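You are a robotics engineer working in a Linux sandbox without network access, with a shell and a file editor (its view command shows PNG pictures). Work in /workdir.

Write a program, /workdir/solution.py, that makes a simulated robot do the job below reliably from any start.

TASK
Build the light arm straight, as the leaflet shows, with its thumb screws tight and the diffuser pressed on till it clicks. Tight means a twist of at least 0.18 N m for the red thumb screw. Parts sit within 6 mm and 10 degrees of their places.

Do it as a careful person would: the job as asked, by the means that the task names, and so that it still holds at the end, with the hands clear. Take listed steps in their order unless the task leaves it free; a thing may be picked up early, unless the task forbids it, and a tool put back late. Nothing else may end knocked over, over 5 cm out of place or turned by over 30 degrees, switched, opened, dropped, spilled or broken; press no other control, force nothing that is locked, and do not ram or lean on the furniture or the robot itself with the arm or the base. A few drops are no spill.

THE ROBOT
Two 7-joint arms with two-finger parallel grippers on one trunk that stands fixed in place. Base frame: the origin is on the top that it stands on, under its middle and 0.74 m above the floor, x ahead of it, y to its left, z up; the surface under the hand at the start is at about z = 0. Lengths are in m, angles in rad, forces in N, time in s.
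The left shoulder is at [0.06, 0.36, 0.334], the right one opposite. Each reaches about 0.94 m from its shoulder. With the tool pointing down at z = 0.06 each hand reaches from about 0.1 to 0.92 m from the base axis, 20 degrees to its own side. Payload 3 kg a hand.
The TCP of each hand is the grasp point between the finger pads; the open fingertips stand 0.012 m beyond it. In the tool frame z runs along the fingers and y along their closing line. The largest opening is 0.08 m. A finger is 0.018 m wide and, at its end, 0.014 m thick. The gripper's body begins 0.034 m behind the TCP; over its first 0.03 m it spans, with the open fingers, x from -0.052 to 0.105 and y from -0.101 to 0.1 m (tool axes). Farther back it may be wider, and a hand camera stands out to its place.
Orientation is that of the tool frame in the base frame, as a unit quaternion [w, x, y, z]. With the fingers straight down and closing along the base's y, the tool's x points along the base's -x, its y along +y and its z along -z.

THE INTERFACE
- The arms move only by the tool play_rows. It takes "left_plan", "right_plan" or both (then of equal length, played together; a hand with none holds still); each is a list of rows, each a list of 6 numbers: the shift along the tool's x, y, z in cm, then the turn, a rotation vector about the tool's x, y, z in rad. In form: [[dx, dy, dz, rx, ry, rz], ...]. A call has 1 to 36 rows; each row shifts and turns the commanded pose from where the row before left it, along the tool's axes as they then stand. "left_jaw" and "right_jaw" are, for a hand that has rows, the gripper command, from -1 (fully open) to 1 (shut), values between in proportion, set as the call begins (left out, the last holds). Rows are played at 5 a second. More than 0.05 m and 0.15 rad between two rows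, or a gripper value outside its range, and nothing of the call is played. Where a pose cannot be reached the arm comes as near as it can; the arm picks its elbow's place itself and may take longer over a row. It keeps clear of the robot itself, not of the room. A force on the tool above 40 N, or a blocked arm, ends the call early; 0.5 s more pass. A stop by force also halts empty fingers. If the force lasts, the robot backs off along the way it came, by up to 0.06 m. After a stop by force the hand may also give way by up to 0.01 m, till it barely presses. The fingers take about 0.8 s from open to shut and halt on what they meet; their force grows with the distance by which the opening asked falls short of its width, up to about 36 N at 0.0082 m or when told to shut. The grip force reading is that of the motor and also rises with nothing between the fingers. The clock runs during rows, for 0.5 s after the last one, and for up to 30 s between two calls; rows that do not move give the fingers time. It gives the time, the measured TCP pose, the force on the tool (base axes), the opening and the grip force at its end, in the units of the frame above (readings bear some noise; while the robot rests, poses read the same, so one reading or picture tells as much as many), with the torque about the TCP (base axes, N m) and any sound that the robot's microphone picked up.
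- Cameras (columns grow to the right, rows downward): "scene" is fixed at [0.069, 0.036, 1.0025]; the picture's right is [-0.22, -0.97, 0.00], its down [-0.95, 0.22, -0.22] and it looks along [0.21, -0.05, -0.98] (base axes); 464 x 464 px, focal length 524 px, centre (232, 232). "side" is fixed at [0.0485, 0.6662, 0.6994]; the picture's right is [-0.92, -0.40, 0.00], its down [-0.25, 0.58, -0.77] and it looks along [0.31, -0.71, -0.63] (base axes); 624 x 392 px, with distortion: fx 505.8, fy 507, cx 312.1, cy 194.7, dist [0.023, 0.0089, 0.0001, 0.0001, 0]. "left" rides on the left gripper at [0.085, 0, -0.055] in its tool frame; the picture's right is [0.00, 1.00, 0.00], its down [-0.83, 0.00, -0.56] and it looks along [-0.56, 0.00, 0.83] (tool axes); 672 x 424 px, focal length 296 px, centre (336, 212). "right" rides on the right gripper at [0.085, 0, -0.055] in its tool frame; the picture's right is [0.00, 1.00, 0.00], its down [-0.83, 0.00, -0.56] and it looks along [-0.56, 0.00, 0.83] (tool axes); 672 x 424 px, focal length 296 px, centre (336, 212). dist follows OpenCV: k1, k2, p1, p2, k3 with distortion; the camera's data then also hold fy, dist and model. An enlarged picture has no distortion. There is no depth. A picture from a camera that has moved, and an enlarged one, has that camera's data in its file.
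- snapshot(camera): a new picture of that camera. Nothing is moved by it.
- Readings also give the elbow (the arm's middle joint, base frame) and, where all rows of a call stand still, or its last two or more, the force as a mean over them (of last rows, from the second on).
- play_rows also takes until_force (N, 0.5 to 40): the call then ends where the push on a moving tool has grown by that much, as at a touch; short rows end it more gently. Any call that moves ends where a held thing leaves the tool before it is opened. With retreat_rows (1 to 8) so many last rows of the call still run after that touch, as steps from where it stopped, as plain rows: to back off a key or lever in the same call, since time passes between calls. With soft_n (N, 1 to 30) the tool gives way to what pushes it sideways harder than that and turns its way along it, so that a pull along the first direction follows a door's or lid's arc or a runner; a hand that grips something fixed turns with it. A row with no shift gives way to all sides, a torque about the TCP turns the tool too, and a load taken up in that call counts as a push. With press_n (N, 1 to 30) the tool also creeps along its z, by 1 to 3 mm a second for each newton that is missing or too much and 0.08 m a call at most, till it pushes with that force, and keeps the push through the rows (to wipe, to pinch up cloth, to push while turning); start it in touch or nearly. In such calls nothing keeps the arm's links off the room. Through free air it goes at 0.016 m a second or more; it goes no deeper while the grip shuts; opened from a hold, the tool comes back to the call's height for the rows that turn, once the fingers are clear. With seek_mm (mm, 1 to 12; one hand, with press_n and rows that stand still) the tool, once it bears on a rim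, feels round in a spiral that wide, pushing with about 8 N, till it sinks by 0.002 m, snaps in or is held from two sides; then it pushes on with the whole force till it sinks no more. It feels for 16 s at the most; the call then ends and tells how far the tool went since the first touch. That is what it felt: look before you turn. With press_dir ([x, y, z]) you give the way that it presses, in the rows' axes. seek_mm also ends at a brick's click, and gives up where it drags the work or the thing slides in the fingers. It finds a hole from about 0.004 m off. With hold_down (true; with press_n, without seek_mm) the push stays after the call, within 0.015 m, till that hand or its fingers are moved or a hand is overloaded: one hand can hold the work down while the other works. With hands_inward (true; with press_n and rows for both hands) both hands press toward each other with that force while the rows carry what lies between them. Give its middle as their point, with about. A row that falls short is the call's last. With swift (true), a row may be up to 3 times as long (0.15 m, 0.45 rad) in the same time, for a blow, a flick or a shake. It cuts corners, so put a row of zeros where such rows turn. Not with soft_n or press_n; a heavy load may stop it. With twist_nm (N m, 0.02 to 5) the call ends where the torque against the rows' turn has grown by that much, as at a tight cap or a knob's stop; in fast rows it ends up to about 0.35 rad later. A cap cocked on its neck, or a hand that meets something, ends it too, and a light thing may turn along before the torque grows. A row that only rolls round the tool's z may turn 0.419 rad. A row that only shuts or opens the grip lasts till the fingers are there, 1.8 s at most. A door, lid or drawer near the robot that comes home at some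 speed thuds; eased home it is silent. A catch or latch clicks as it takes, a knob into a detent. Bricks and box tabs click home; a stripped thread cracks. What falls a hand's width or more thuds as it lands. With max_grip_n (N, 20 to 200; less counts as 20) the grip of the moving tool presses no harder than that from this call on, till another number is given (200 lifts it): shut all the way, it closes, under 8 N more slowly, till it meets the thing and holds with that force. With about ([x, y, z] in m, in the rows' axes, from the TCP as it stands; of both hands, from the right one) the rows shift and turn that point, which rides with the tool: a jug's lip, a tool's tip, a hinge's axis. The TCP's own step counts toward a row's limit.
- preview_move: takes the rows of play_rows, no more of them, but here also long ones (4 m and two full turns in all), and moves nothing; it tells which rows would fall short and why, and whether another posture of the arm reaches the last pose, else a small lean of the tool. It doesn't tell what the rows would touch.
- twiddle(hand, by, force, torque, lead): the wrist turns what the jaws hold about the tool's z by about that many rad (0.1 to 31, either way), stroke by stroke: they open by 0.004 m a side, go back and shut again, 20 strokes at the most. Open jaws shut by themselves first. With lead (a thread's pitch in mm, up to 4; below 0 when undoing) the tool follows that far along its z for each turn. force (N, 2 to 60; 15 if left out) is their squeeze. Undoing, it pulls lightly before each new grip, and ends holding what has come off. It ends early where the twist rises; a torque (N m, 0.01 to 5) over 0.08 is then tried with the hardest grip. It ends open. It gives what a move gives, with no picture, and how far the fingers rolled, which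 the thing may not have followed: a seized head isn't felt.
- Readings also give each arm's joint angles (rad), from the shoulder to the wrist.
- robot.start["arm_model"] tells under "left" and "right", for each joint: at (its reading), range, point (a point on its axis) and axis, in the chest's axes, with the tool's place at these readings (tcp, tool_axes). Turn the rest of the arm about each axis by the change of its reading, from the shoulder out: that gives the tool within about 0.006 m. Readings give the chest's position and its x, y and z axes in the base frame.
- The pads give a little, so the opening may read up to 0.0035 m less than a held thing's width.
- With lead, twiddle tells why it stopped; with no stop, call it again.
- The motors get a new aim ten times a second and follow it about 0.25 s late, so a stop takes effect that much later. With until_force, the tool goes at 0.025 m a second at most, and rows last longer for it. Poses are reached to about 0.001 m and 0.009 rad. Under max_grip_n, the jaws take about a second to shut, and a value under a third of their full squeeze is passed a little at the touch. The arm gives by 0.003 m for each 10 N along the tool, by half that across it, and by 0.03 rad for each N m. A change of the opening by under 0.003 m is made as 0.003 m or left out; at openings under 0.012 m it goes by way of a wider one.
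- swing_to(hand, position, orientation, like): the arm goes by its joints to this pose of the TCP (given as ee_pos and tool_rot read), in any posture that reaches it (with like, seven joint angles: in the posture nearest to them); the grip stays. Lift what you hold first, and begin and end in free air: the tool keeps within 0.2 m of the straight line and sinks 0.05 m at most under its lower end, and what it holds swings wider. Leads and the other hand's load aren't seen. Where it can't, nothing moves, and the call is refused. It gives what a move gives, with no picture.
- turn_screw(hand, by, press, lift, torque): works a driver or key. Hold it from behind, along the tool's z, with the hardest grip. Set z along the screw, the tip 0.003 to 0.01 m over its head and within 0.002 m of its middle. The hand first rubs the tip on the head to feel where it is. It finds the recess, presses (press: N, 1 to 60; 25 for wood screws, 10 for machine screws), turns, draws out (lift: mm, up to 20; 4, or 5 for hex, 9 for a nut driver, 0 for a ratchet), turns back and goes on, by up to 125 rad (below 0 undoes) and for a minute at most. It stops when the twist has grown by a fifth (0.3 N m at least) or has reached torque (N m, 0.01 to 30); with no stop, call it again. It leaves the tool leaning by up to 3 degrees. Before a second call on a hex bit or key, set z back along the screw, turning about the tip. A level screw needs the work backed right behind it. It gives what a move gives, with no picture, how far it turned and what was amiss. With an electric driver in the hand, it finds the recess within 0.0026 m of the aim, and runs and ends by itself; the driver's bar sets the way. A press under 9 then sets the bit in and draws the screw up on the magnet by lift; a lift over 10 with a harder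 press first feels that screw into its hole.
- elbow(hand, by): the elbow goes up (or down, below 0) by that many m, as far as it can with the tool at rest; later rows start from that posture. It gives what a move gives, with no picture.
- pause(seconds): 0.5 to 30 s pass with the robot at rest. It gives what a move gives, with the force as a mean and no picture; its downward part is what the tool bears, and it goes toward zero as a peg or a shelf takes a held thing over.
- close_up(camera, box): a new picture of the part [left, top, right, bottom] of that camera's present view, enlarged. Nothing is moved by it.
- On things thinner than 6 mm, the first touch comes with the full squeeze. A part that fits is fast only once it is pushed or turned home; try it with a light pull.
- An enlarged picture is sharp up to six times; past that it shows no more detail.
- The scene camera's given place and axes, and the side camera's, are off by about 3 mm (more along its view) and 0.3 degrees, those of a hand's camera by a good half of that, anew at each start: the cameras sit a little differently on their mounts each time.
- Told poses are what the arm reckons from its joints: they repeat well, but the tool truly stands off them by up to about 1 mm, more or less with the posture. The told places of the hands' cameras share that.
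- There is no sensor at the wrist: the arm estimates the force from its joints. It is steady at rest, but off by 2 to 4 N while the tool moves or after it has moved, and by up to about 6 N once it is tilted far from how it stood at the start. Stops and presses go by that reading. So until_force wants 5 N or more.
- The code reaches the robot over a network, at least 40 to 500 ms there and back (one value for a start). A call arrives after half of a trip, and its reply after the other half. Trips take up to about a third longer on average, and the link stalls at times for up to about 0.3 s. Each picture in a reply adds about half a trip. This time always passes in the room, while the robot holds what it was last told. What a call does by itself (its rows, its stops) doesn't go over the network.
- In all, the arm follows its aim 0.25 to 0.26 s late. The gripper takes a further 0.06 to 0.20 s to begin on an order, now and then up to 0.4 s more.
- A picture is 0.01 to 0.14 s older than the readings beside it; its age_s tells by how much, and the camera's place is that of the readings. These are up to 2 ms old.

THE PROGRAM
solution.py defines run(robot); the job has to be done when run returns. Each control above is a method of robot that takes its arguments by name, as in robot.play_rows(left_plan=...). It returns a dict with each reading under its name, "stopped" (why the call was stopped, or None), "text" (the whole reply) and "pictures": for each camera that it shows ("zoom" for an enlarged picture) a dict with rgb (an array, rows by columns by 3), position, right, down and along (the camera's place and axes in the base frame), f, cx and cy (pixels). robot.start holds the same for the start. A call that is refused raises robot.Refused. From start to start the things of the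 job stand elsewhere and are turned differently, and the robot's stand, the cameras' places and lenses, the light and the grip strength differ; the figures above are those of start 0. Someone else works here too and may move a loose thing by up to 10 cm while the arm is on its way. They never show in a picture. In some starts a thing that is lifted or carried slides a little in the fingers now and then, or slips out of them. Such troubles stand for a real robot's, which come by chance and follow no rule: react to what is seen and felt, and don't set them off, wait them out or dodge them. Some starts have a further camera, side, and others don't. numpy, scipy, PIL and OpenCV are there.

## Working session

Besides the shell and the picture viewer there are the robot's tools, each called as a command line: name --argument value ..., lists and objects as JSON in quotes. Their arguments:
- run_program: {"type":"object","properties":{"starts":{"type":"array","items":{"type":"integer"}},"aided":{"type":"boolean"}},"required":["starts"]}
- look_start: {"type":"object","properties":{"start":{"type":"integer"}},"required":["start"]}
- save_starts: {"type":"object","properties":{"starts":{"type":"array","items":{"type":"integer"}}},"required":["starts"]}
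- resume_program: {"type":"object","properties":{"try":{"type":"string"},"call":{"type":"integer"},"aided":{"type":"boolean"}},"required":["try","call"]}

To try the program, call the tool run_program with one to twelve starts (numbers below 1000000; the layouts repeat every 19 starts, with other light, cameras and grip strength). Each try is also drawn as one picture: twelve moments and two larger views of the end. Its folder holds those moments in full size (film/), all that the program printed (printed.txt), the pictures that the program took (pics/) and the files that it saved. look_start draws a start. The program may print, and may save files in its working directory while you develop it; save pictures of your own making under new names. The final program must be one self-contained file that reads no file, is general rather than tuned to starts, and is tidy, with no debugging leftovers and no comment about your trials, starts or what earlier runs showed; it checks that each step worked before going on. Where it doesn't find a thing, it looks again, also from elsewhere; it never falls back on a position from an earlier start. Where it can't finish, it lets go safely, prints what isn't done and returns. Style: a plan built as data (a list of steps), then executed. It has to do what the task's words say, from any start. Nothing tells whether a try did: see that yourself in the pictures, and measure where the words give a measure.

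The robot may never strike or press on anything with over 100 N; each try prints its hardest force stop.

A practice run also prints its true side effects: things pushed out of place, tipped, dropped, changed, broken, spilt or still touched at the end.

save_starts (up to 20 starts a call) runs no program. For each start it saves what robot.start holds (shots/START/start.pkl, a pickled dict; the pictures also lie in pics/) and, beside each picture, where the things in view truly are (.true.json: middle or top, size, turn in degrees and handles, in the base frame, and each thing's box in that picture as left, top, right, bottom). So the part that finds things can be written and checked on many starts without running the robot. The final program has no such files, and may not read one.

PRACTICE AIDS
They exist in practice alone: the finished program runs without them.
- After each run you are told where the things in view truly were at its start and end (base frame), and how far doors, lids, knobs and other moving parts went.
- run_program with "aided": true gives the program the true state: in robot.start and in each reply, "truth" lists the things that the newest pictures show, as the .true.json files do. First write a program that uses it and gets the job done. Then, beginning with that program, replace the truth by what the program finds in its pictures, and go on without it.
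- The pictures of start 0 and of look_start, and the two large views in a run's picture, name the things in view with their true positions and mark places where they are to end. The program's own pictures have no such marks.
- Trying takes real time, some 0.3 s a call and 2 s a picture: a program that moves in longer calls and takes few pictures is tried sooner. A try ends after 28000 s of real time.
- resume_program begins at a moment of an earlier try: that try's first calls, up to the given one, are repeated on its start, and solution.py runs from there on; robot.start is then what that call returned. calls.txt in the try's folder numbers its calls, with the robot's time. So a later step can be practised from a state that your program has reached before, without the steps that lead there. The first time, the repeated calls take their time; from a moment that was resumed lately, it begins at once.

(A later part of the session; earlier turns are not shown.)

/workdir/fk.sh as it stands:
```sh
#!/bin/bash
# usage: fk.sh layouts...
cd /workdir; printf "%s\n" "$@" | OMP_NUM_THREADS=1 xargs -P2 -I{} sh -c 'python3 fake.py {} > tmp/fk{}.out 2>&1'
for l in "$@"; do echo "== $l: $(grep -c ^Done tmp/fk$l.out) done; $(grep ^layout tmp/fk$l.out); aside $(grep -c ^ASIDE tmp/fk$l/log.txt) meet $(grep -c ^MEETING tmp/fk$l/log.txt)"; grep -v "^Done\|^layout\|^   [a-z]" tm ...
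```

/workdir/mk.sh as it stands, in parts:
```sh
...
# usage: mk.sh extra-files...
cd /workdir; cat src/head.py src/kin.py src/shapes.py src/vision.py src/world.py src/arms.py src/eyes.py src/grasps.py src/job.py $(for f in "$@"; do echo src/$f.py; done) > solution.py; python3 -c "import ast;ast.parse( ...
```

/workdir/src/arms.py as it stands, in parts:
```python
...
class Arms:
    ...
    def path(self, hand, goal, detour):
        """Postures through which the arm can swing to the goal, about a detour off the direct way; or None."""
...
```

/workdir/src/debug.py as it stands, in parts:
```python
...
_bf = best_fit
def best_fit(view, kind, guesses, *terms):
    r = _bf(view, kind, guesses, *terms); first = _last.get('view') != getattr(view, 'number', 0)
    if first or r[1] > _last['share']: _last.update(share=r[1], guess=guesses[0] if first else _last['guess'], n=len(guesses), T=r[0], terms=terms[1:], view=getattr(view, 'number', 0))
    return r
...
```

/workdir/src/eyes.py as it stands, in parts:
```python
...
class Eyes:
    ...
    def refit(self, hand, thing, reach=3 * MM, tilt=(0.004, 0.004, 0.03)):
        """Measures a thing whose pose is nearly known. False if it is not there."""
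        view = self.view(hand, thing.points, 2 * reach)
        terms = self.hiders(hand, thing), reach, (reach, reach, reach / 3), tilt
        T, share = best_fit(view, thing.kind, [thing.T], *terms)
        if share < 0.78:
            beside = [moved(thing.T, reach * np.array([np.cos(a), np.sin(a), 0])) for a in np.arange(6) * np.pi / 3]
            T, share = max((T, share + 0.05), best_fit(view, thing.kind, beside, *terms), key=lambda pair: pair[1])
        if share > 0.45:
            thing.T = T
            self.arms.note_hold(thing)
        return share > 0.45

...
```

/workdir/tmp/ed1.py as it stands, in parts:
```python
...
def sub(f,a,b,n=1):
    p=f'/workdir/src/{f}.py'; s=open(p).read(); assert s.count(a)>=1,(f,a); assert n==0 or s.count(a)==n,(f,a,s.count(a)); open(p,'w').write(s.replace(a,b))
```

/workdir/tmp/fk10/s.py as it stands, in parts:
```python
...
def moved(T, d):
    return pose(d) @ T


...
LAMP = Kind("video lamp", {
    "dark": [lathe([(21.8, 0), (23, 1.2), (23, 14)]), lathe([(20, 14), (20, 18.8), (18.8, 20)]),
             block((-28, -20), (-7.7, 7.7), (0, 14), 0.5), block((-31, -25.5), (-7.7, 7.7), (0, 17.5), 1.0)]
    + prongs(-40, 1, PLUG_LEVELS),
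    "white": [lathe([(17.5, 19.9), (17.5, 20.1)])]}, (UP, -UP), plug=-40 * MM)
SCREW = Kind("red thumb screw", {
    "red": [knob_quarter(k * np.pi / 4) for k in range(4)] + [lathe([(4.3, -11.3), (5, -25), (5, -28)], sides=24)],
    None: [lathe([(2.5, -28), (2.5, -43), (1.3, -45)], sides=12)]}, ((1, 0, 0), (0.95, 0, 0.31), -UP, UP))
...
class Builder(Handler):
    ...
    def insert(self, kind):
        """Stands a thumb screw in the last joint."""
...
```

```bash
cd /workdir; cat src/arms.py src/grasps.py
```

```text
# ---------------------------------------------------------------- moving
OTHER = {"left": "right", "right": "left"}
PARKED = {"left": tool_down([0.42, 0.39, 0.33], 0), "right": tool_down([0.42, -0.38, 0.33], 0)}
CLUTTER_TOP = 0.06
LEAFLET_TOP = 0.27
EASY_LOW = np.array([-2.7, -1.6, -1.35, 0.25, -2.3, -0.15, -3.5])
EASY_HIGH = np.array([2.7, 1.6, 1.35, 2.92, 2.3, 3.0, 1.93])


class Trouble(Exception):
    """Something did not go as planned."""


class Undone(Trouble):
    """What the step before had put in place is no longer so."""


def easy(Q, roll):
    """The postures that are clear of the joints' ends, with the elbow up, the wrist not flipped and room to roll."""
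    slack = roll * np.eye(7)[6]
    return Q[((Q > EASY_LOW + slack) & (Q < EASY_HIGH - slack)).all(1) & (Q[:, 5] > np.abs(Q[:, 4]) - 1.3)]


def discomfort(Q):
    """What speaks against each posture: joints near their ends, the elbow and wrist far off the arm's plane."""
    slack = np.minimum(Q - JOINT_LOW, JOINT_HIGH - Q)
    return (0.08 / slack).sum(-1) + Q ** 2 @ [0.2, 0, 0.6, 0, 0.25, 0, 0] + 2 * np.maximum(0.2 - Q[..., 5], 0)


class Arms:
    """Moves the arms clear of the room and of each other, and keeps track of them and of what they hold."""

    def __init__(self, robot, world):
        self.robot, self.world = robot, world
        self.reading, self.heard = dict(robot.start), ""
        self.aim = {hand: self.tool(hand) for hand in HANDS}
        self.held, self.hold = dict.fromkeys(HANDS), dict.fromkeys(HANDS)
        self.refused = {hand: [] for hand in HANDS}
        self.parked = {hand: min(postures(hand, PARKED[hand]), key=discomfort) for hand in HANDS}
        self.dice, self.restlessness = np.random.default_rng(0), 0.0

    def start_afresh(self):
        self.restlessness, self.refused = 0.0, {hand: [] for hand in HANDS}

    def whim(self):
        """A random cost, so that a step that has failed is tried in another way."""
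        return self.restlessness * self.dice.random()

    def tool(self, hand):
        w, x, y, z = self.reading[hand + "_tool_rot"]
        return pose(self.reading[hand + "_ee_pos"], Rotation.from_quat([x, y, z, w]).as_matrix())

    def joints(self, hand):
        return np.array(self.reading[hand + "_joint angles"])

    def opening(self, hand):
        return self.reading[hand + "_gripper_width"]

    def solids(self, camera):
        """What this camera can see of the arms, as (piece, pose) pairs: of its own hand, only the fingers."""
        return [pair for hand in HANDS for pair in link_solids(hand, self.joints(hand))
                + hand_solids(self.tool(hand), self.opening(hand))[:4 if hand == camera else None]]

    def call(self, control, **arguments):
        reply = getattr(self.robot, control)(**arguments)
        self.reading.update(reply)
        self.heard = " ".join(line for line in reply["text"].splitlines() if line.startswith("heard"))
        for hand in HANDS:
            if thing := self.held[hand]:
                thing.T = self.tool(hand) @ self.hold[hand]
                if self.opening(hand) < 3 * MM:
                    self.take(hand, None)
                    self.aim = {side: self.tool(side) for side in HANDS}
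                    self.world.loose.remove(thing)
                    raise Trouble(f"the {thing.kind.name} slipped out of the {hand} hand")
        return reply

    def take(self, hand, thing):
        """Notes that the hand holds this thing where it now is, or nothing."""
        self.held[hand] = thing
        self.hold[hand] = inv(self.tool(hand)) @ thing.T if thing else None

    def note_hold(self, thing):
        for hand in HANDS:
            if self.held[hand] is thing:
                self.take(hand, thing)

    def clearance(self, hand, Q, other, with_hand=True):
        """For each posture, the least distance to the room, to the arm itself and to the other arm."""
        frames = link_frames(hand, Q)
        centres = balls(frames)
        chosen = (BALL_LINK >= 3) & (with_hand | (BALL_LINK < 8))
        C, R = centres[:, chosen], BALL_RADIUS[chosen]
        if with_hand and self.held[hand]:
            load = apply(self.hold[hand], self.held[hand].kind.extremes)
            load = np.einsum("nij,bj->nbi", frames[:, 8, :3, :3], load) + frames[:, None, 8, :3, 3]
            C, R = np.concatenate([C, load], 1), np.concatenate([R, np.zeros(load.shape[1])])
        gaps = [box_distance(C, (-0.25, -0.08, 0), (0.03, 0.08, 1.4)), box_distance(C, (-0.06, -0.06, 0), (0.1, 0.06, 0.1)),
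                box_distance(C, (-1, 0.66, 0), (2, 2, 1.0))]
        if self.world.leaflet:
            far, right = self.world.room
            gaps += [C[..., 2] - CLUTTER_TOP + 0.012, self.world.leaflet.distance(C), far - C[..., 0], C[..., 1] - right,
                     box_distance(C, (far - 0.25, -2, 0.73), (2, 2, 2))]
        else:
            gaps += [box_distance(C, (0.42, -1, 0), (2, 1, LEAFLET_TOP)), C[..., 2] - CLUTTER_TOP, C[..., 1] + 0.54,
                     box_distance(C, (0.44, -2, 0.73), (2, 2, 2))]
        least = (np.min(gaps, axis=0) - R).min(1)
        theirs = balls(link_frames(OTHER[hand], other))[0]
        apart = np.linalg.norm(C[:, :, None] - theirs, axis=-1) - R[:, None] - BALL_RADIUS
        outer, inner = BALL_LINK >= 6, BALL_LINK <= 2
        own = (np.linalg.norm(centres[:, outer, None] - centres[:, None, inner], axis=-1)
               - BALL_RADIUS[outer, None] - BALL_RADIUS[inner] - 0.02)
        return np.min([least, apart.min((1, 2)), own.min((1, 2))], axis=0)

    def postures(self, hand, poses, other=None, alone=False, roll=0.0):
        """Good postures for a hover pose and for close poses that the tool goes on to, and their cost; or None.

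        The other arm is taken to stand as given, else to be parked (alone), else to stay where it is.
        """
        if other is None:
            other = self.parked[OTHER[hand]] if alone else self.joints(OTHER[hand])
        options = [easy(postures(hand, T), roll) for T in poses]
        if not all(len(Q) for Q in options):
            return None
        chains = [options[-1]]
        for Q in options[-2::-1]:
            chains.insert(0, Q[cKDTree(Q).query(chains[0])[1]])
        chains = np.stack(chains, 1)
        cost = discomfort(chains).mean(1)
        good = np.abs(np.diff(chains, axis=1)).max((1, 2), initial=0) < 0.9
        for q in self.refused[hand]:
            good &= np.abs(chains - q).max(2).min(1) > 0.2
        order = cost + 0.1 * np.linalg.norm(chains[:, 0] - self.joints(hand), axis=1)
        for _ in range(12):
            if not good.any():
                break
            best = np.where(good, order, np.inf).argmin()
            chain = chains[best]
            if (self.clearance(hand, chain[:1], other)[0] > 0.006
                    and self.clearance(hand, chain, other, with_hand=False).min() > 0.012):
                return chain, cost[best]
            good &= np.abs(chains[:, -1] - chain[-1]).max(1) > 0.25
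        return None

    def passable(self, hand, a, b, ends):
        """Whether a swing from posture a to b stays clear. Near the ends of the whole way it may come as close as they do."""
        Q = np.linspace(a, b, int(np.abs(b - a).max() / 0.04) + 3)
        P = link_frames(hand, Q)[:, 8, :3, 3]
        along = unit(P[-1] - P[0])
        astray = np.linalg.norm(P - P[0] - np.clip((P - P[0]) @ along, 0, np.linalg.norm(P[-1] - P[0]))[:, None] * along, axis=1)
        if astray.max() > 0.15 or P[:, 2].min() < min(P[0, 2], P[-1, 2]) - 0.035:
            return False
        needed = np.min([np.minimum(0.025, room - 0.003 + 0.04 * np.linalg.norm(Q - q, axis=1)) for q, room in ends], axis=0)
        other = self.joints(OTHER[hand])
        return all((self.clearance(hand, Q[k::4], other) > needed[k::4]).all() for k in (2, 0, 1, 3)[:len(Q)] if k < len(Q))

    def path(self, hand, goal, detour):
        """Postures through which the arm can swing to the goal, about a detour off the direct way; or None."""
        start = self.joints(hand)
        ends = [(q, self.clearance(hand, q[None], self.joints(OTHER[hand]))[0]) for q in (start, goal)]
        if not detour and self.passable(hand, start, goal, ends):
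            return [goal]
        branches = [[[start]], [[goal]]]
        for attempt in range(400):
            via = start + (goal - start) * self.dice.uniform(0.2, 0.8)
            via = np.clip(via + self.dice.normal(0, 0.06 + detour + 0.003 * attempt, 7), EASY_LOW, EASY_HIGH)
            via[5] = max(via[5], 0.2, abs(via[4]) - 1.2)
            if self.clearance(hand, via[None], self.joints(OTHER[hand]))[0] < 0.025:
                continue
            links = []
            for ways in branches:
                nearest = sorted(ways, key=lambda way: np.linalg.norm(way[-1] - via) + len(way))[:3]
                links.append(next((way for way in nearest if self.passable(hand, way[-1], via, ends)), None))
                if links[-1]:
                    ways.append(links[-1] + [via])
            if all(links):
                return links[0][1:] + [via] + links[1][::-1]
        return None

    def swing_once(self, hand, q, T):
        """Has the robot swing the arm to posture q, which has the tool at T. False if it refuses."""
        x, y, z, w = Rotation.from_matrix(T[:3, :3]).as_quat().tolist()
        try:
            reply = self.call("swing_to", hand=hand, position=T[:3, 3].tolist(), orientation=[w, x, y, z], like=q.tolist())
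        except self.robot.Refused:
            return False
        self.aim[hand] = self.tool(hand) if reply["stopped"] else T
        if reply["stopped"]:
            raise Trouble(f"the {hand} arm was stopped: {reply['stopped']}")
        return True

    def swing(self, hand, q, T):
        """Takes the arm through free air to posture q, which has the tool at T. False if there is no way."""
        for detour in (0, 0.05, 0.25):
            way = self.path(hand, q, detour)
            if way is None:
                return False
            if all(self.swing_once(hand, via, tool_at(hand, via)) for via in way[:-1]) and self.swing_once(hand, q, T):
                return True
        return False

    def go(self, hand, poses, roll=0.0):
        """Takes the tool to the first pose, in a posture from which it can go on to the others. False if it can't."""
        for _ in range(3):
            found = self.postures(hand, poses, roll=roll)
            if found is None:
                return False
            first = found[0][0], poses[0]
            if self.swing(hand, *first) or self.swing(hand, self.parked[hand], PARKED[hand]) and self.swing(hand, *first):
                rows = rows_through(poses, 0.03)
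                if not rows or "every row is in reach" in self.robot.preview_move(**{hand + "_plan": rows})["text"]:
                    return True
            self.refused[hand].append(found[0][-1])
        return False

    def line(self, hand, T, step=0.025, via=(), **options):
        """Moves the tool straight to T. True if something stopped it on the way."""
        reply = self.call("play_rows", **{hand + "_plan": rows_through([self.aim[hand], *via, T], step)}, **options)
        short = bool(reply["stopped"]) or gap(self.tool(hand), T)[0] > 0.008
        self.aim[hand] = self.tool(hand) if short else T
        return short

    def shift(self, hand, by, step=0.025, **options):
        return self.line(hand, moved(self.aim[hand], by), step, **options)

    def settle(self, hand, T, away=None, slack=0.45 * MM):
        """Comes to T anew till the tool reads T. The arm passes over small steps, so each try starts a little way off."""
        aim, away = T, -T[:3, 2] if away is None else away
        for _ in range(4):
            if within(gap(self.tool(hand), T), slack, 20 * slack):
                return
            if self.line(hand, aim, via=[moved(aim, 2.5 * MM * away)]):
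                raise Trouble(f"the {hand} hand met something")
            aim = moved(aim, (T - self.tool(hand))[:3, 3] / 2)

    def jaws(self, hand, opening, **options):
        command = float(np.clip(1 - opening / 0.04, -1, 1))
        return self.call("play_rows", **{hand + "_plan": [[0.0] * 6], hand + "_jaw": command}, **options)

    def park(self, hand):
        if gap(self.tool(hand), PARKED[hand])[0] > 0.01 and not self.go(hand, [PARKED[hand]]):
            raise Trouble(f"the {hand} arm finds no way to its parking place")

    def use(self, hand):
        self.park(OTHER[hand])


def rows_between(A, B, step):
    distance, angle = gap(A, B)
    count = int(np.clip(np.ceil(max(distance / step, angle / 0.1)), 1, 36))
    swivel = rotvec(A[:3, :3].T @ B[:3, :3]) / count
    stride = A[:3, :3].T @ (B[:3, 3] - A[:3, 3]) / count
    return [[*(100 * rot(-k * swivel) @ stride).tolist(), *swivel.tolist()] for k in range(count)]


def rows_through(poses, step):
    return [row for a, b in zip(poses, poses[1:]) for row in rows_between(a, b, step)]


# ---------------------------------------------------------------- grasps
MOST_LEAN = 0.8
LEAST_SPREAD = 1.53
WIDE, NARROW = 14 * MM, 7 * MM
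STEP_BACK = pose([0, 0, -0.06])
DETOUR = {"direct": 0.0, "hand over": 1.5, "set aside": 5.0}


@dataclass(eq=False)
class Grasp:
    """The tool's pose in the frame of a thing that it holds, and the width between the pads."""
    tool: np.ndarray
    width: float
    cost: float = 0.0


@dataclass
class Visit:
    """A pose for a hand close to the table, with the opening that it has room for."""
    hand: str
    tool: np.ndarray
    opening: float
    cost: float
    grasp: Grasp


@dataclass
class Goal:
    """The poses at which a thing may be put, and how far the tool may lean there."""
    poses: list
    lean: float


def lean_of(tool):
    return np.arccos(np.clip(-tool[2, 2], -1, 1))


def strain(grasp, tool):
    return grasp.cost + 2 * lean_of(tool) ** 2


def way_up(tool):
    """The steepest way that runs along the pads' faces."""
    return unit(UP - tool[:3, 1] * tool[2, 1])


def above(tool):
    return moved(tool, way_up(tool) * max(HOVER - tool[2, 3], 0) / way_up(tool)[2])


def carried(tool, thing, before):
    """A tool pose that was meant for a thing as it lay before, for the thing as it lies now."""
    now = frame(thing.T[:3, 3], thing.T[:3, 2], before[:3, 0]) if thing.kind in (SCREW, DIFFUSER) else thing.T
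    return now @ inv(before) @ tool


def spun(T, count=12):
    return [T @ turn(z=k * 2 * np.pi / count) for k in range(count)]


def pinches(kind, up):
    """Where a thing can be pinched: middle (mm), closing line, width (mm), how far past the TCP the middle lies (mm), cost."""
    level = np.arctan2(up[1], up[0]) + np.pi / 2
    all_round = [np.array([np.cos(a), np.sin(a), 0]) for a in level + np.arange(6) * np.pi / 6]
    if kind is SCREW:
        for across in all_round if abs(up[2]) > 0.9 else all_round[:1]:
            yield (0, 0, -6), across, 25.4, (7, 3, 9.5), 0
            for z in (-24, -26, -22):
                yield (0, 0, z), across, 10, (4, 6, 8), 0.1 * abs(z + 24)
        yield (0, 0, -6), UP, 12, (18.5,), 0
    elif kind is DIFFUSER:
        for across in all_round:
            yield (0, 0, 5.6), across, 48, (8.2, 6.5, 10.5), 0
    elif kind is LAMP:
        for a in np.radians([0, -25, 25, -50, 50]):
            yield (0, 0, 7), np.array([np.sin(a), np.cos(a), 0]), 46, (7.3, 9.5, 13.3), 0.3 * abs(a)
        yield (-36, 0, 12.5), np.array([0, 1, 0]), 16, (6, 9), 0.6
    else:
        for x in np.array([0, -0.5, 0.5, -1, 1]) * (kind.fork / MM - 18):
            yield (x, 0, 8.75), np.array([0, 1, 0]), 15.4, (6, 8.5, 11.5), 0.015 * abs(x)
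            yield (x, 0, 8.75), UP, 17.5, (7, 9), 0.015 * abs(x)


def grasps(kind, up, least_spread=0.0, most_spread=MOST_LEAN):
    """The grasps on a thing that come at it within these angles of a direction in its frame."""
    for middle, closing, width, depths, cost in pinches(kind, up):
        first = -UP if abs(closing[2]) < 0.5 else unit(up[2] * UP - up + 1e-6)
        for angle in np.radians(np.arange(0, 360, 10)):
            z = rot(closing * angle) @ first
            if least_spread <= np.arccos(np.clip(-z @ up, -1, 1)) <= most_spread:
                for side in (1, -1):
                    for rank, depth in enumerate(depths):
                        tool = frame((np.array(middle) - depth * z) * MM, z, np.cross(side * closing, z))
                        knob_hidden = kind is SCREW and tool[2, 0] < -0.5 and middle[2] < -KNOB / MM
                        yield Grasp(tool, width * MM, cost + 0.15 * rank + 0.8 * knob_hidden)


def clears_itself(kind, grasp):
    return hand_distance(grasp.tool, grasp.width + 4 * MM, kind.points) > 1.4 * MM


def hands_fit(a, b):
    """Whether two hands have room to hold a thing with these grasps at once."""
    return all(hand_distance(one.tool, one.width + spare, hand_points(other.tool, other.width + spare)) > 2 * MM
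               and hand_distance(one.tool, one.width, apply(other.tool, BODY_POINTS)) > 8 * MM
               for one, other in ((a, b), (b, a)) for spare in (0, WIDE))


class Planner:
    """Works out how to take, pass on and put down things."""

    def __init__(self, arms, world):
        self.arms, self.world = arms, world

    def room(self, tool, opening, without):
        """How near the hand comes to the ground, and to other things, on its way down to this pose."""
        world = self.world
        others = np.vstack([thing.points for thing in world.things(without) if thing not in self.arms.held.values()])
        P = hand_points(tool, opening)
        ground = (P[:, 2] - world.ground(P, 2 * MM)).min()
        least = min(world.leaflet.distance(P).min() - 2 * MM, world.mounts.distance(P).min() - 4 * MM)
        for height in (0, 8 * MM, 16 * MM, 28 * MM, 40 * MM):
            if min(ground, least) > 0:
                least = min(least, hand_distance(moved(tool, height * way_up(tool)), opening, others))
        return ground, least

    def visits(self, hands, tool, grasp, thing):
        """The ways in which these hands can come to a pose from above."""
        for spare, cost in ((WIDE, 0), (NARROW, 0.4)):
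            ground, least = self.room(tool, grasp.width + spare, [thing])
            if ground > 1.2 * MM and least > (4 if cost == 0 else 1.5) * MM:
                cost += strain(grasp, tool) + (2 * MM / least) ** 2 + (1 * MM / ground) ** 2
                return [Visit(hand, tool, grasp.width + spare, cost + 0.5 * found[1] + self.arms.whim(), grasp) for hand in hands
                        if (found := self.arms.postures(hand, [above(tool), tool], alone=True))]
        return []

    def placing(self, hands, thing, grasp, goal, enough=7):
        """The best way to bring a thing that is held so to its goal, or None."""
        found = []
        for tool in sorted((T @ grasp.tool for T in goal.poses), key=lambda tool: tool[0, 0]):
            if lean_of(tool) <= goal.lean and len(found) < enough:
                found += self.visits(hands, tool, grasp, thing)
        return min(found, key=lambda visit: visit.cost, default=None)

    def taking_over(self, giver, thing, grasp, goal):
        """The grasp with which the other hand can take a held thing over and bring it to its goal, or None."""
        up = goal.poses[0][2, :3]
        options = [other for other in grasps(thing.kind, -grasp.tool[:3, 2], LEAST_SPREAD, np.pi)
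                   if -other.tool[:3, 2] @ up >= np.cos(goal.lean) and abs(other.tool[:3, 1] @ grasp.tool[:3, 1]) > 0.95]
        for other in sorted(options, key=lambda other: other.cost + 3 * np.arccos(min(1, -other.tool[:3, 2] @ up))):
            if (hands_fit(grasp, other) and clears_itself(thing.kind, other)
                    and self.placing([OTHER[giver]], thing, other, goal, 1)):
                return other
        return None

    def onward(self, visit, thing, goal, route):
        """What it costs to go on from a pick by this route, or None."""
        if route == "direct":
            place = self.placing([visit.hand], thing, visit.grasp, goal, 2)
            return place and place.cost
        if route == "hand over":
            other = self.taking_over(visit.hand, thing, visit.grasp, goal)
            if not (other and self.meeting(visit.hand, visit.grasp, other)):
                return None
            return 0.5 + other.cost + 3 * lean_of(goal.poses[0] @ other.tool)
        return 0.5

    def picking(self, thing, goal):
        """The best way to pick a thing up, in view of what is to become of it; or None."""
        up, options = thing.T[2, :3], []
        for grasp in grasps(thing.kind, up):
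            slope = np.arcsin(grasp.tool[:3, 1] @ up)
            for righted in (0, slope / 2, slope) if thing.kind is SCREW and 0.1 < abs(slope) < 0.4 else (0,):
                options.append((Grasp(grasp.tool, grasp.width, grasp.cost + 4 * abs(righted)),
                                thing.T @ grasp.tool @ turn(x=righted)))
        options.sort(key=lambda option: strain(*option))
        best, least, visits = None, np.inf, {}
        for route, detour in DETOUR.items() if goal else [("set aside", 0)]:
            rated = 0
            for grasp, tool in options:
                if strain(grasp, tool) + detour + 0.9 > least or rated >= 12:
                    break
                lean = goal and lean_of(goal.poses[0] @ grasp.tool)
                if route == "direct" and lean > goal.lean or route == "hand over" and lean < LEAST_SPREAD - goal.lean:
                    continue
                if grasp not in visits:
                    free = clears_itself(thing.kind, grasp) and hand_distance(tool, grasp.width + WIDE, thing.points) > MM
                    visits[grasp] = self.visits(HANDS, tool, grasp, thing) if free else []
                for visit in visits[grasp]:
                    if (rest := self.onward(visit, thing, goal, route)) is not None:
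                        rated += 1
                        if visit.cost + detour + rest < least:
                            best, least = visit, visit.cost + detour + rest
        return best

    def meeting(self, giver, grasp, other):
        """Poses for the giving hand at which the other one can take over, best first."""
        a, b = grasp.tool[:3, 2], other.tool[:3, 2]
        downs = [down for side in (1, -1) if (down := side * unit(np.cross(grasp.tool[:3, 1], a - b))) @ (a + b) > -0.5]
        headings = (np.pi / 2 if giver == "left" else -np.pi / 2) + np.radians([0, -25, 25, -50, 50])
        options = []
        for down, height, heading, bias in product(downs, (0.15, 0.22), headings, (0, -0.3, 0.3)):
            between = frame((grasp.tool[:3, 3] + other.tool[:3, 3]) / 2, down, a - b)
            T = tool_down([self.world.board.middle[0], 0, height], heading) @ turn(y=bias) @ inv(between)
            give, take = T @ grasp.tool, T @ other.tool
            first = self.arms.postures(giver, [give], alone=True)
            second = first and self.arms.postures(OTHER[giver], [take @ STEP_BACK, take], other=first[0][0])
            if second:
                options.append((first[1] + second[1] + 10 * height + self.arms.whim(), give))
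        return [give for _, give in sorted(options, key=lambda option: option[0])]

    def free_places(self, thing):
        """Places on even ground, away from other things, from the leaflet and from where the light arm grows."""
        world, radius = self.world, thing.kind.radius
        P = np.mgrid[0.18:0.46:0.015, -0.33:0.33:0.015, 0:1].reshape(3, -1).T
        line = apply(world.board.T, np.linspace([0, 0, 0], [0.23, 0, 0], 24))
        others = np.vstack([other.points[::5] for other in world.things([thing])])
        free = np.minimum(cKDTree(others[:, :2]).query(P[:, :2])[0], cKDTree(line[:, :2]).query(P[:, :2])[0] - 0.025) - radius
        good = (np.abs(world.inside_board(P)) > radius + 4 * MM) & (world.leaflet.distance(P) > 0.12) & (free > 0.012)
        merit = np.minimum(free, 0.05) - 0.07 * np.linalg.norm(P - [0.29, 0, 0], axis=1)
        P[:, 2] = world.ground(P)
        places = []
        for p in P[good][np.argsort(-merit[good])]:
            if all(np.linalg.norm(p - q) > 0.04 for q in places):
                places.append(p)
        return places

    def setting_aside(self, hand, thing, grasp):
        """How to put a held thing on a free place, lying as nearly as it will by itself as the hand allows; or None."""
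        up, ups = -grasp.tool[:3, 2], thing.kind.ups
        if thing.kind is SCREW:
            side = up + 0.1 * grasp.tool[:3, 0]
            ups = apply(turn(z=np.arctan2(side[1], side[0])), ups[:3])
        nearest = max(ups, key=lambda axis: axis @ up)
        lean = np.arccos(min(1, nearest @ up))
        for angle in min(lean, MOST_LEAN - 0.02), min(lean, MOST_LEAN) / 2, 0:
            axis = rot(unit(np.cross(up, nearest)) * angle) @ up
            goals = [Goal([thing.kind.lying(axis, yaw, place) for yaw in np.arange(8) * np.pi / 4], MOST_LEAN)
                     for place in self.free_places(thing)[:6]]
            found = [(visit.cost + 0.2 * rank, visit) for rank, goal in enumerate(goals)
                     if (visit := self.placing([hand], thing, grasp, goal, 8))]
            if found:
                return min(found, key=lambda pair: pair[0])[1]
        return None
```

```bash
cd /workdir; cat src/debug.py; grep -n "refit\|video lamp" tmp/fk12/log.txt | cut -c1-220 | tail -40
```

```text
# ================================================================ development add-on (not part of the final program)
import pickle as _pk, time as _time, sys as _sys
np.set_printoptions(precision=4, suppress=True, linewidth=170)
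_LOG = open("log.txt", "w")
_N = dict(view=0, call=0)
def log(*a):
    print(*a, file=_LOG, flush=True)
def desc(T):
    return '%s yaw %.2f up %s' % (np.round(T[:3, 3] * 1000, 2), np.degrees(yaw_of(T)), np.round(T[2, :3], 3))
_call = Arms.call
def _logged_call(self, control, **k):
    t0 = _time.time()
    try:
        r = _call(self, control, **k)
    except self.robot.Refused as e:
        log('   REFUSED', control, {a: np.round(b, 3) if a in ('position', 'like') else b for a, b in k.items() if 'plan' not in a}, str(e)[:200]); raise
    h = k.get('hand') or ('left' if 'left_plan' in k else 'right')
    opt = {a: (len(b) if 'plan' in a else b) for a, b in k.items() if a not in ('position', 'orientation', 'like', 'hand')}
    log('  %6.1f %s %s %s -> %s F%s w %.4f gf %.0f' % (r['time_s'], control, h, opt, np.round(np.array(r[h + '_ee_pos']) * 1000, 1), r[h + '_contact_force'], r[h + '_gripper_width'], r[h + '_gripper_force']),
        ('q%s' % np.round(r[h + '_joint angles'], 2)) if control == 'swing_to' else '', '(%.1fs)' % (_time.time() - t0))
    known = ('hardest press', 'stops so far', 'time_s', 'left_', 'right_', 'chest', 'left joints', 'right joints')
    for l in r['text'].split('\n'):
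        if l and not l.startswith(known): log('         >>', l[:260])
    if r['stopped']: log('         stopped:', r['stopped'])
    return r
Arms.call = _logged_call
_view = Eyes.view
def _logged_view(self, camera, points=None, border=0.0):
    v = _view(self, camera, points, border)
    _N['view'] += 1; v.number = _N['view']
    w = self.world
    pic = dict(v.picture); pic['rgb'] = cv2.imencode('.png', pic['rgb'])[1]
    _pk.dump(dict(picture=pic, camera=v.camera, grey=v.grey, name=camera, error=self.error[camera],
                  reading={k: x for k, x in self.arms.reading.items() if k not in ('pictures', 'arm_model')},
                  board=w.board and w.board.T, leaflet=w.leaflet and w.leaflet.T,
                  built=[(t.kind.name, t.T) for t in w.built], knobs=[[p.corners for p in t.kind.layers.get("red", ())] if t.kind is not SCREW else [] for t in w.built], loose=[(t.kind.name, t.T) for t in w.loose]), open('v%03d.pkl' % v.number, 'wb'))
    log('  view %d %s f %.0f' % (v.number, camera, v.f))
    return v
Eyes.view = _logged_view
def _wrap(cls, name, before=None, after=None):
    old = getattr(cls, name)
    def new(self, *a, **k):
        t0 = _time.process_time()
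        if before: log(before(self, *a, **k))
        r = old(self, *a, **k)
        if after: log(after(self, r, *a, **k), '[%.1fs cpu]' % (_time.process_time() - t0))
        return r
    setattr(cls, name, new)
def _vd(v):
    if not v: return 'None'
    return '%s tool %s z %s y %s lean %.0f open %.0f cost %.2f | grasp %s z %s w %.1f' % (v.hand, np.round(v.tool[:3, 3] * 1000, 1), np.round(v.tool[:3, 2], 2), np.round(v.tool[:3, 1], 2), np.degrees(lean_of(v.tool)), v.opening * 1000, v.cost, np.round(v.grasp.tool[:3, 3] * 1000, 1), np.round(v.grasp.tool[:3, 2], 2), v.grasp.width * 1000)
_last = {}
_bf = best_fit
def best_fit(view, kind, guesses, *terms):
    r = _bf(view, kind, guesses, *terms); first = _last.get('view') != getattr(view, 'number', 0)
    if first or r[1] > _last['share']: _last.update(share=r[1], guess=guesses[0] if first else _last['guess'], n=len(guesses), T=r[0], terms=terms[1:], view=getattr(view, 'number', 0))
    return r
def _fd(t):
    d = _last['T'] @ inv(_last['guess']); m = apply(_last['guess'], t.kind.middle)
    _pk.dump(dict(kind=t.kind.name, **_last), open('f%03d.pkl' % _N['view'], 'wb'))
    return '%s share %.2f (%d) %s moved %s %.1fdeg' % (t.kind.name, _last['share'], _last['n'], desc(t.T), np.round((apply(d, m) - m) * 1000, 2), np.degrees(gap(d, np.eye(4))[1]))
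def _hd(s, h): return 'hold %s axis %s' % (np.round(s.arms.hold[h][:3, 3] * 1000, 2), np.round(s.arms.hold[h][:3, 2], 3))
_id = World.identify
def _ident(self, view, maps, kind, *a):
    r = _id(self, view, maps, kind, *a); log('     identify', kind.name, '%.2f' % r[0], desc(r[1]) if r[1] is not None else None)
    if r[1] is not None: _pk.dump(dict(kind=kind.name, T=r[1], share=r[0]), open('f%03d.pkl' % _N['view'], 'wb'))
    return r
World.identify = _ident
_wrap(Eyes, 'refit', after=lambda s, r, h, t, *a, **k: 'REFIT %s %s' % (r, _fd(t)))
_wrap(Eyes, 'see_held', after=lambda s, r, h: 'HELD %s %s %s' % (r, _fd(s.arms.held[h]), _hd(s, h)))
_wrap(Eyes, 'see_offered', after=lambda s, r, h, t: 'OFFERED %s %s' % (r, _fd(t)))
_wrap(Eyes, 'calibrate', after=lambda s, r, h: 'CALIBRATED %s %s %s' % (h, np.round(s.error[h][:3, 3] * 1000, 2), np.round(rotvec(s.error[h][:3, :3]) * 1000, 1)))
_wrap(Eyes, 'measure_grip', after=lambda s, r, c: 'GRIP %s leaflet %s scene error %s' % (desc(s.world.built[0].T), desc(s.world.leaflet.T), desc(s.error['scene'])))
_wrap(Eyes, 'survey', before=lambda s: 'SURVEY', after=lambda s, r: 'SURVEYED ' + '; '.join('%s %s%s' % (t.kind.name.split()[1], np.round(t.middle * 1000), '*' * t.inspected) for t in s.world.loose))
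_wrap(Eyes, 'inspect', before=lambda s, t: 'INSPECT %s %s' % (t.kind.name, desc(t.T)), after=lambda s, r, t: 'INSPECTED')
_wrap(Planner, 'picking', after=lambda s, r, t, g: 'PICKING %s %s: %s' % (t.kind.name, 'goal' if g else 'aside', _vd(r)))
_wrap(Planner, 'setting_aside', after=lambda s, r, *a: 'ASIDE %s' % _vd(r))
_wrap(Planner, 'meeting', after=lambda s, r, g, a, b: 'MEETING %s %d spread %.0f %s' % (g, len(r), np.degrees(np.arccos(np.clip(a.tool[:3, 2] @ b.tool[:3, 2], -1, 1))), r and np.round(r[0][:3, 2], 2)))
_wrap(Handler, 'fetch', after=lambda s, r, t, g: 'FETCHED %s' % _vd(r))
_wrap(Builder, 'misfit', after=lambda s, r, b, p: '     misfit %.2f mm %.2f deg' % (r[0] * 1000, np.degrees(r[1])))
_print = print
def print(*a, **k):
    _print(*a, **k)
    if 'file' not in k: log('=====', *a)
31:     identify video lamp 0.00 None
32:     identify video lamp 0.93 [ 269.39 -308.57    7.96] yaw -89.05 up [-0.    -0.001  1.   ]
136:     identify video lamp 0.00 None
137:     identify video lamp 0.93 [ 269.39 -308.57    7.96] yaw -89.05 up [-0.    -0.001  1.   ]
252:     identify video lamp 0.00 None
253:     identify video lamp 0.93 [ 269.39 -308.57    7.96] yaw -89.05 up [-0.    -0.001  1.   ]
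323:     identify video lamp 0.00 None
324:     identify video lamp 0.93 [ 269.39 -308.57    7.96] yaw -89.05 up [-0.    -0.001  1.   ]
459:     identify video lamp 0.00 None
460:     identify video lamp 0.93 [ 269.39 -308.57    7.96] yaw -89.05 up [-0.    -0.001  1.   ]
463:INSPECT video lamp [ 269.39 -308.57    7.96] yaw -89.05 up [-0.    -0.001  1.   ]
469:     identify video lamp 0.99 [ 269.32 -308.5     8.11] yaw -88.99 up [ 0. -0.  1.]
474:PICKING video lamp goal: left tool [ 269.3 -308.5   22.4] z [-0. -0. -1.] y [ 1.    0.02 -0.  ] lean 0 open 60 cost 0.36 | grasp [ 0.   0.  14.3] z [ 0.  0. -1.] w 46.0 [0.5s cpu]
481:REFIT True video lamp share 0.97 (1) [ 269.23 -308.43    8.11] yaw -89.00 up [0. 0. 1.] moved [-0.09  0.07  0.  ] 0.0deg [0.2s cpu]
488:HELD True video lamp share 0.99 (1) [ 269.21 -308.43  100.64] yaw -89.00 up [0. 0. 1.] moved [ 0.01 -0.   -0.05] 0.0deg hold [-0.    0.01 14.36] axis [-0.  0. -1.] [0.2s cpu]
493:HELD True video lamp share 0.99 (1) [ 314.91 -153.29  100.64] yaw -89.94 up [ 0. -0.  1.] moved [-0. -0. -0.] 0.0deg hold [-0.    0.01 14.36] axis [-0.  0. -1.] [0.2s cpu]
502:REFIT True video lamp share 0.97 (1) [ 314.92 -153.33    8.06] yaw -89.95 up [0. 0. 1.] moved [ 0.   -0.04  0.76] 0.0deg [0.2s cpu]
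511:REFIT True video lamp share 0.99 (1) [ 314.93 -153.3     8.05] yaw -89.95 up [-0.  0.  1.] moved [0.   0.02 0.05] 0.0deg [0.3s cpu]
519:REFIT True video lamp share 0.99 (1) [ 314.98 -128.21    8.08] yaw -90.00 up [-0. -0.  1.] moved [0.   0.05 0.03] 0.0deg [0.3s cpu]
525:REFIT True video lamp share 0.98 (1) [ 314.98 -128.19    8.22] yaw -89.99 up [ 0. -0.  1.] moved [0.   0.03 0.13] 0.0deg [0.3s cpu]
587:REFIT True video lamp share 0.99 (1) [ 315.   -128.37    8.15] yaw -90.00 up [0. 0. 1.] moved [ 0.02 -0.19 -0.07] 0.0deg [0.3s cpu]
602:REFIT True video lamp share 0.98 (1) [ 315.   -128.37    8.14] yaw -90.00 up [-0. -0.  1.] moved [0. 0. 0.] 0.0deg [0.3s cpu]
613:REFIT True video lamp share 0.86 (1) [ 314.86 -128.19    8.21] yaw -89.99 up [0. 0. 1.] moved [-0.15  0.18  0.06] 0.0deg [0.3s cpu]
625:REFIT True video lamp share 0.93 (1) [ 314.85 -128.17    8.24] yaw -112.03 up [0. 0. 1.] moved [ 4.67 -0.9   0.03] 22.0deg [0.3s cpu]
663:REFIT True video lamp share 0.57 (6) [ 315.14 -128.21    8.27] yaw -112.10 up [ 0. -0.  1.] moved [ 0.35 -0.05  0.02] 0.2deg [0.5s cpu]
702:=====    video lamp [171.81  -0.03   0.01] yaw 0.01 up [-0. -0.  1.]
```

```bash
cd /workdir; cat > tmp/e_a.py <<'EOF'
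import sys; sys.path.insert(0,'tmp')
from ed1 import sub
sub('src/vision.py', '''def best_fit(view, kind, guesses, *terms):
    """The best of the fits from several guesses. The round things are also tried with their lobes or prongs turned."""
    spins = {SCREW: (0, 0.26, -0.26), LAMP: (0, 0.17, -0.17, 0.36, -0.36)}.get(kind, (0,))
''', '''def best_fit(view, kind, guesses, *terms, jointed=False):
    """The best of the fits from several guesses. The round things are also tried with their lobes or free prongs turned."""
    spins = {SCREW: (0, 0.26, -0.26), LAMP: (0,) if jointed else (0, 0.17, -0.17, 0.36, -0.36)}.get(kind, (0,))
''')
sub('src/eyes.py', '''        T, share = best_fit(view, thing.kind, [thing.T], *terms)
        if share < 0.78:
            beside = [moved(thing.T, reach * np.array([np.cos(a), np.sin(a), 0])) for a in np.arange(6) * np.pi / 3]
            T, share = max((T, share + 0.05), best_fit(view, thing.kind, beside, *terms), key=lambda pair: pair[1])
''', '''        jointed = thing in self.world.built
        T, share = best_fit(view, thing.kind, [thing.T], *terms, jointed=jointed)
        if share < 0.78:
            beside = [moved(thing.T, reach * np.array([np.cos(a), np.sin(a), 0])) for a in np.arange(6) * np.pi / 3]
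            second = best_fit(view, thing.kind, beside, *terms, jointed=jointed)
            T, share = max((T, share + 0.05), second, key=lambda pair: pair[1])
''')
sub('src/debug.py', '''def best_fit(view, kind, guesses, *terms):
    r = _bf(view, kind, guesses, *terms);''', '''def best_fit(view, kind, guesses, *terms, **k):
    r = _bf(view, kind, guesses, *terms, **k);''')
EOF
cat tmp/ed1.py; python3 tmp/e_a.py; ./mk.sh debug; ./fk.sh 12 10
```

```text
import re
def sub(f,a,b,n=1):
    p=f'/workdir/src/{f}.py'; s=open(p).read(); assert s.count(a)>=1,(f,a); assert n==0 or s.count(a)==n,(f,a,s.count(a)); open(p,'w').write(s.replace(a,b))
2057 solution.py
== 12: 12 done; layout 12 sim 1008 s, cpu 50 s, 111 views; aside 2 meet 29
      1 !!! FAKE left hits red thumb screw -1.4 t=992
      1 !!! FAKE left hits red thumb screw -2.4 t=992
      1 !!! FAKE left hits red thumb screw -2.7 t=992
      1 !!! FAKE left hits red thumb screw -2.9 t=993
      1 !!! FAKE left hits red thumb screw -2.8 t=993
      1 !!! FAKE left hits red thumb screw -3.0 t=993
      1 !!! FAKE left hits red thumb screw -3.8 t=993
      1 !!! FAKE left hits red thumb screw -4.2 t=993
== 10: 12 done; layout 10 sim 965 s, cpu 49 s, 111 views; aside 1 meet 24
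      1 Trying to stand the first thumb screw in its joint: the right hand can't come to the left oneTraceback (most recent call last):
  File "/workdir/tmp/e_a.py", line 3, in <module>
    sub('src/vision.py', '''def best_fit(view, kind, guesses, *terms):
    ~~~^^^^^^^^^^^^^^^^^^^^^^^^^^^^^^^^^^^^^^^^^^^^^^^^^^^^^^^^^^^^^^^
        """The best of the fits from several guesses. The round things are also tried with their lobes or prongs turned."""
        ^^^^^^^^^^^^^^^^^^^^^^^^^^^^^^^^^^^^^^^^^^^^^^^^^^^^^^^^^^^^^^^^^^^^^^^^^^^^^^^^^^^^^^^^^^^^^^^^^^^^^^^^^^^^^^^^^^^
    ...<3 lines>...
        spins = {SCREW: (0, 0.26, -0.26), LAMP: (0,) if jointed else (0, 0.17, -0.17, 0.36, -0.36)}.get(kind, (0,))
        ^^^^^^^^^^^^^^^^^^^^^^^^^^^^^^^^^^^^^^^^^^^^^^^^^^^^^^^^^^^^^^^^^^^^^^^^^^^^^^^^^^^^^^^^^^^^^^^^^^^^^^^^^^^
    ''')
    ^^^^
  File "/workdir/tmp/ed1.py", line 3, in sub
    p=f'/workdir/src/{f}.py'; s=open(p).read(); assert s.count(a)>=1,(f,a); assert n==0 or s.count(a)==n,(f,a,s.count(a)); open(p,'w').write(s.replace(a,b))
                                ~~~~^^^
FileNotFoundError: [Errno 2] No such file or directory: '/workdir/src/src/vision.py.py'
```

```bash
cd /workdir; sed -i "s#'src/\([a-z]*\)\.py'#'\1'#" tmp/e_a.py; python3 tmp/e_a.py; ./mk.sh debug; ./fk.sh 12 14; wc -l src/head.py src/kin.py src/shapes.py src/vision.py src/world.py src/arms.py src/eyes.py src/grasps.py src/job.py src/debug.py
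```

```text
2059 solution.py
== 12: 12 done; layout 12 sim 1008 s, cpu 44 s, 111 views; aside 2 meet 29
== 14: 12 done; layout 14 sim 945 s, cpu 40 s, 107 views; aside 1 meet 24
    11 src/head.py
   143 src/kin.py
   253 src/shapes.py
   276 src/vision.py
   138 src/world.py
   259 src/arms.py
   231 src/eyes.py
   246 src/grasps.py
   416 src/job.py
    86 src/debug.py
  2059 total
```

```bash
cd /workdir; ls runs | tail -5; wc -l solution.py
```

```text
013_start0
014_start0
014_start1
014_start15
014_start8
2059 solution.py
```

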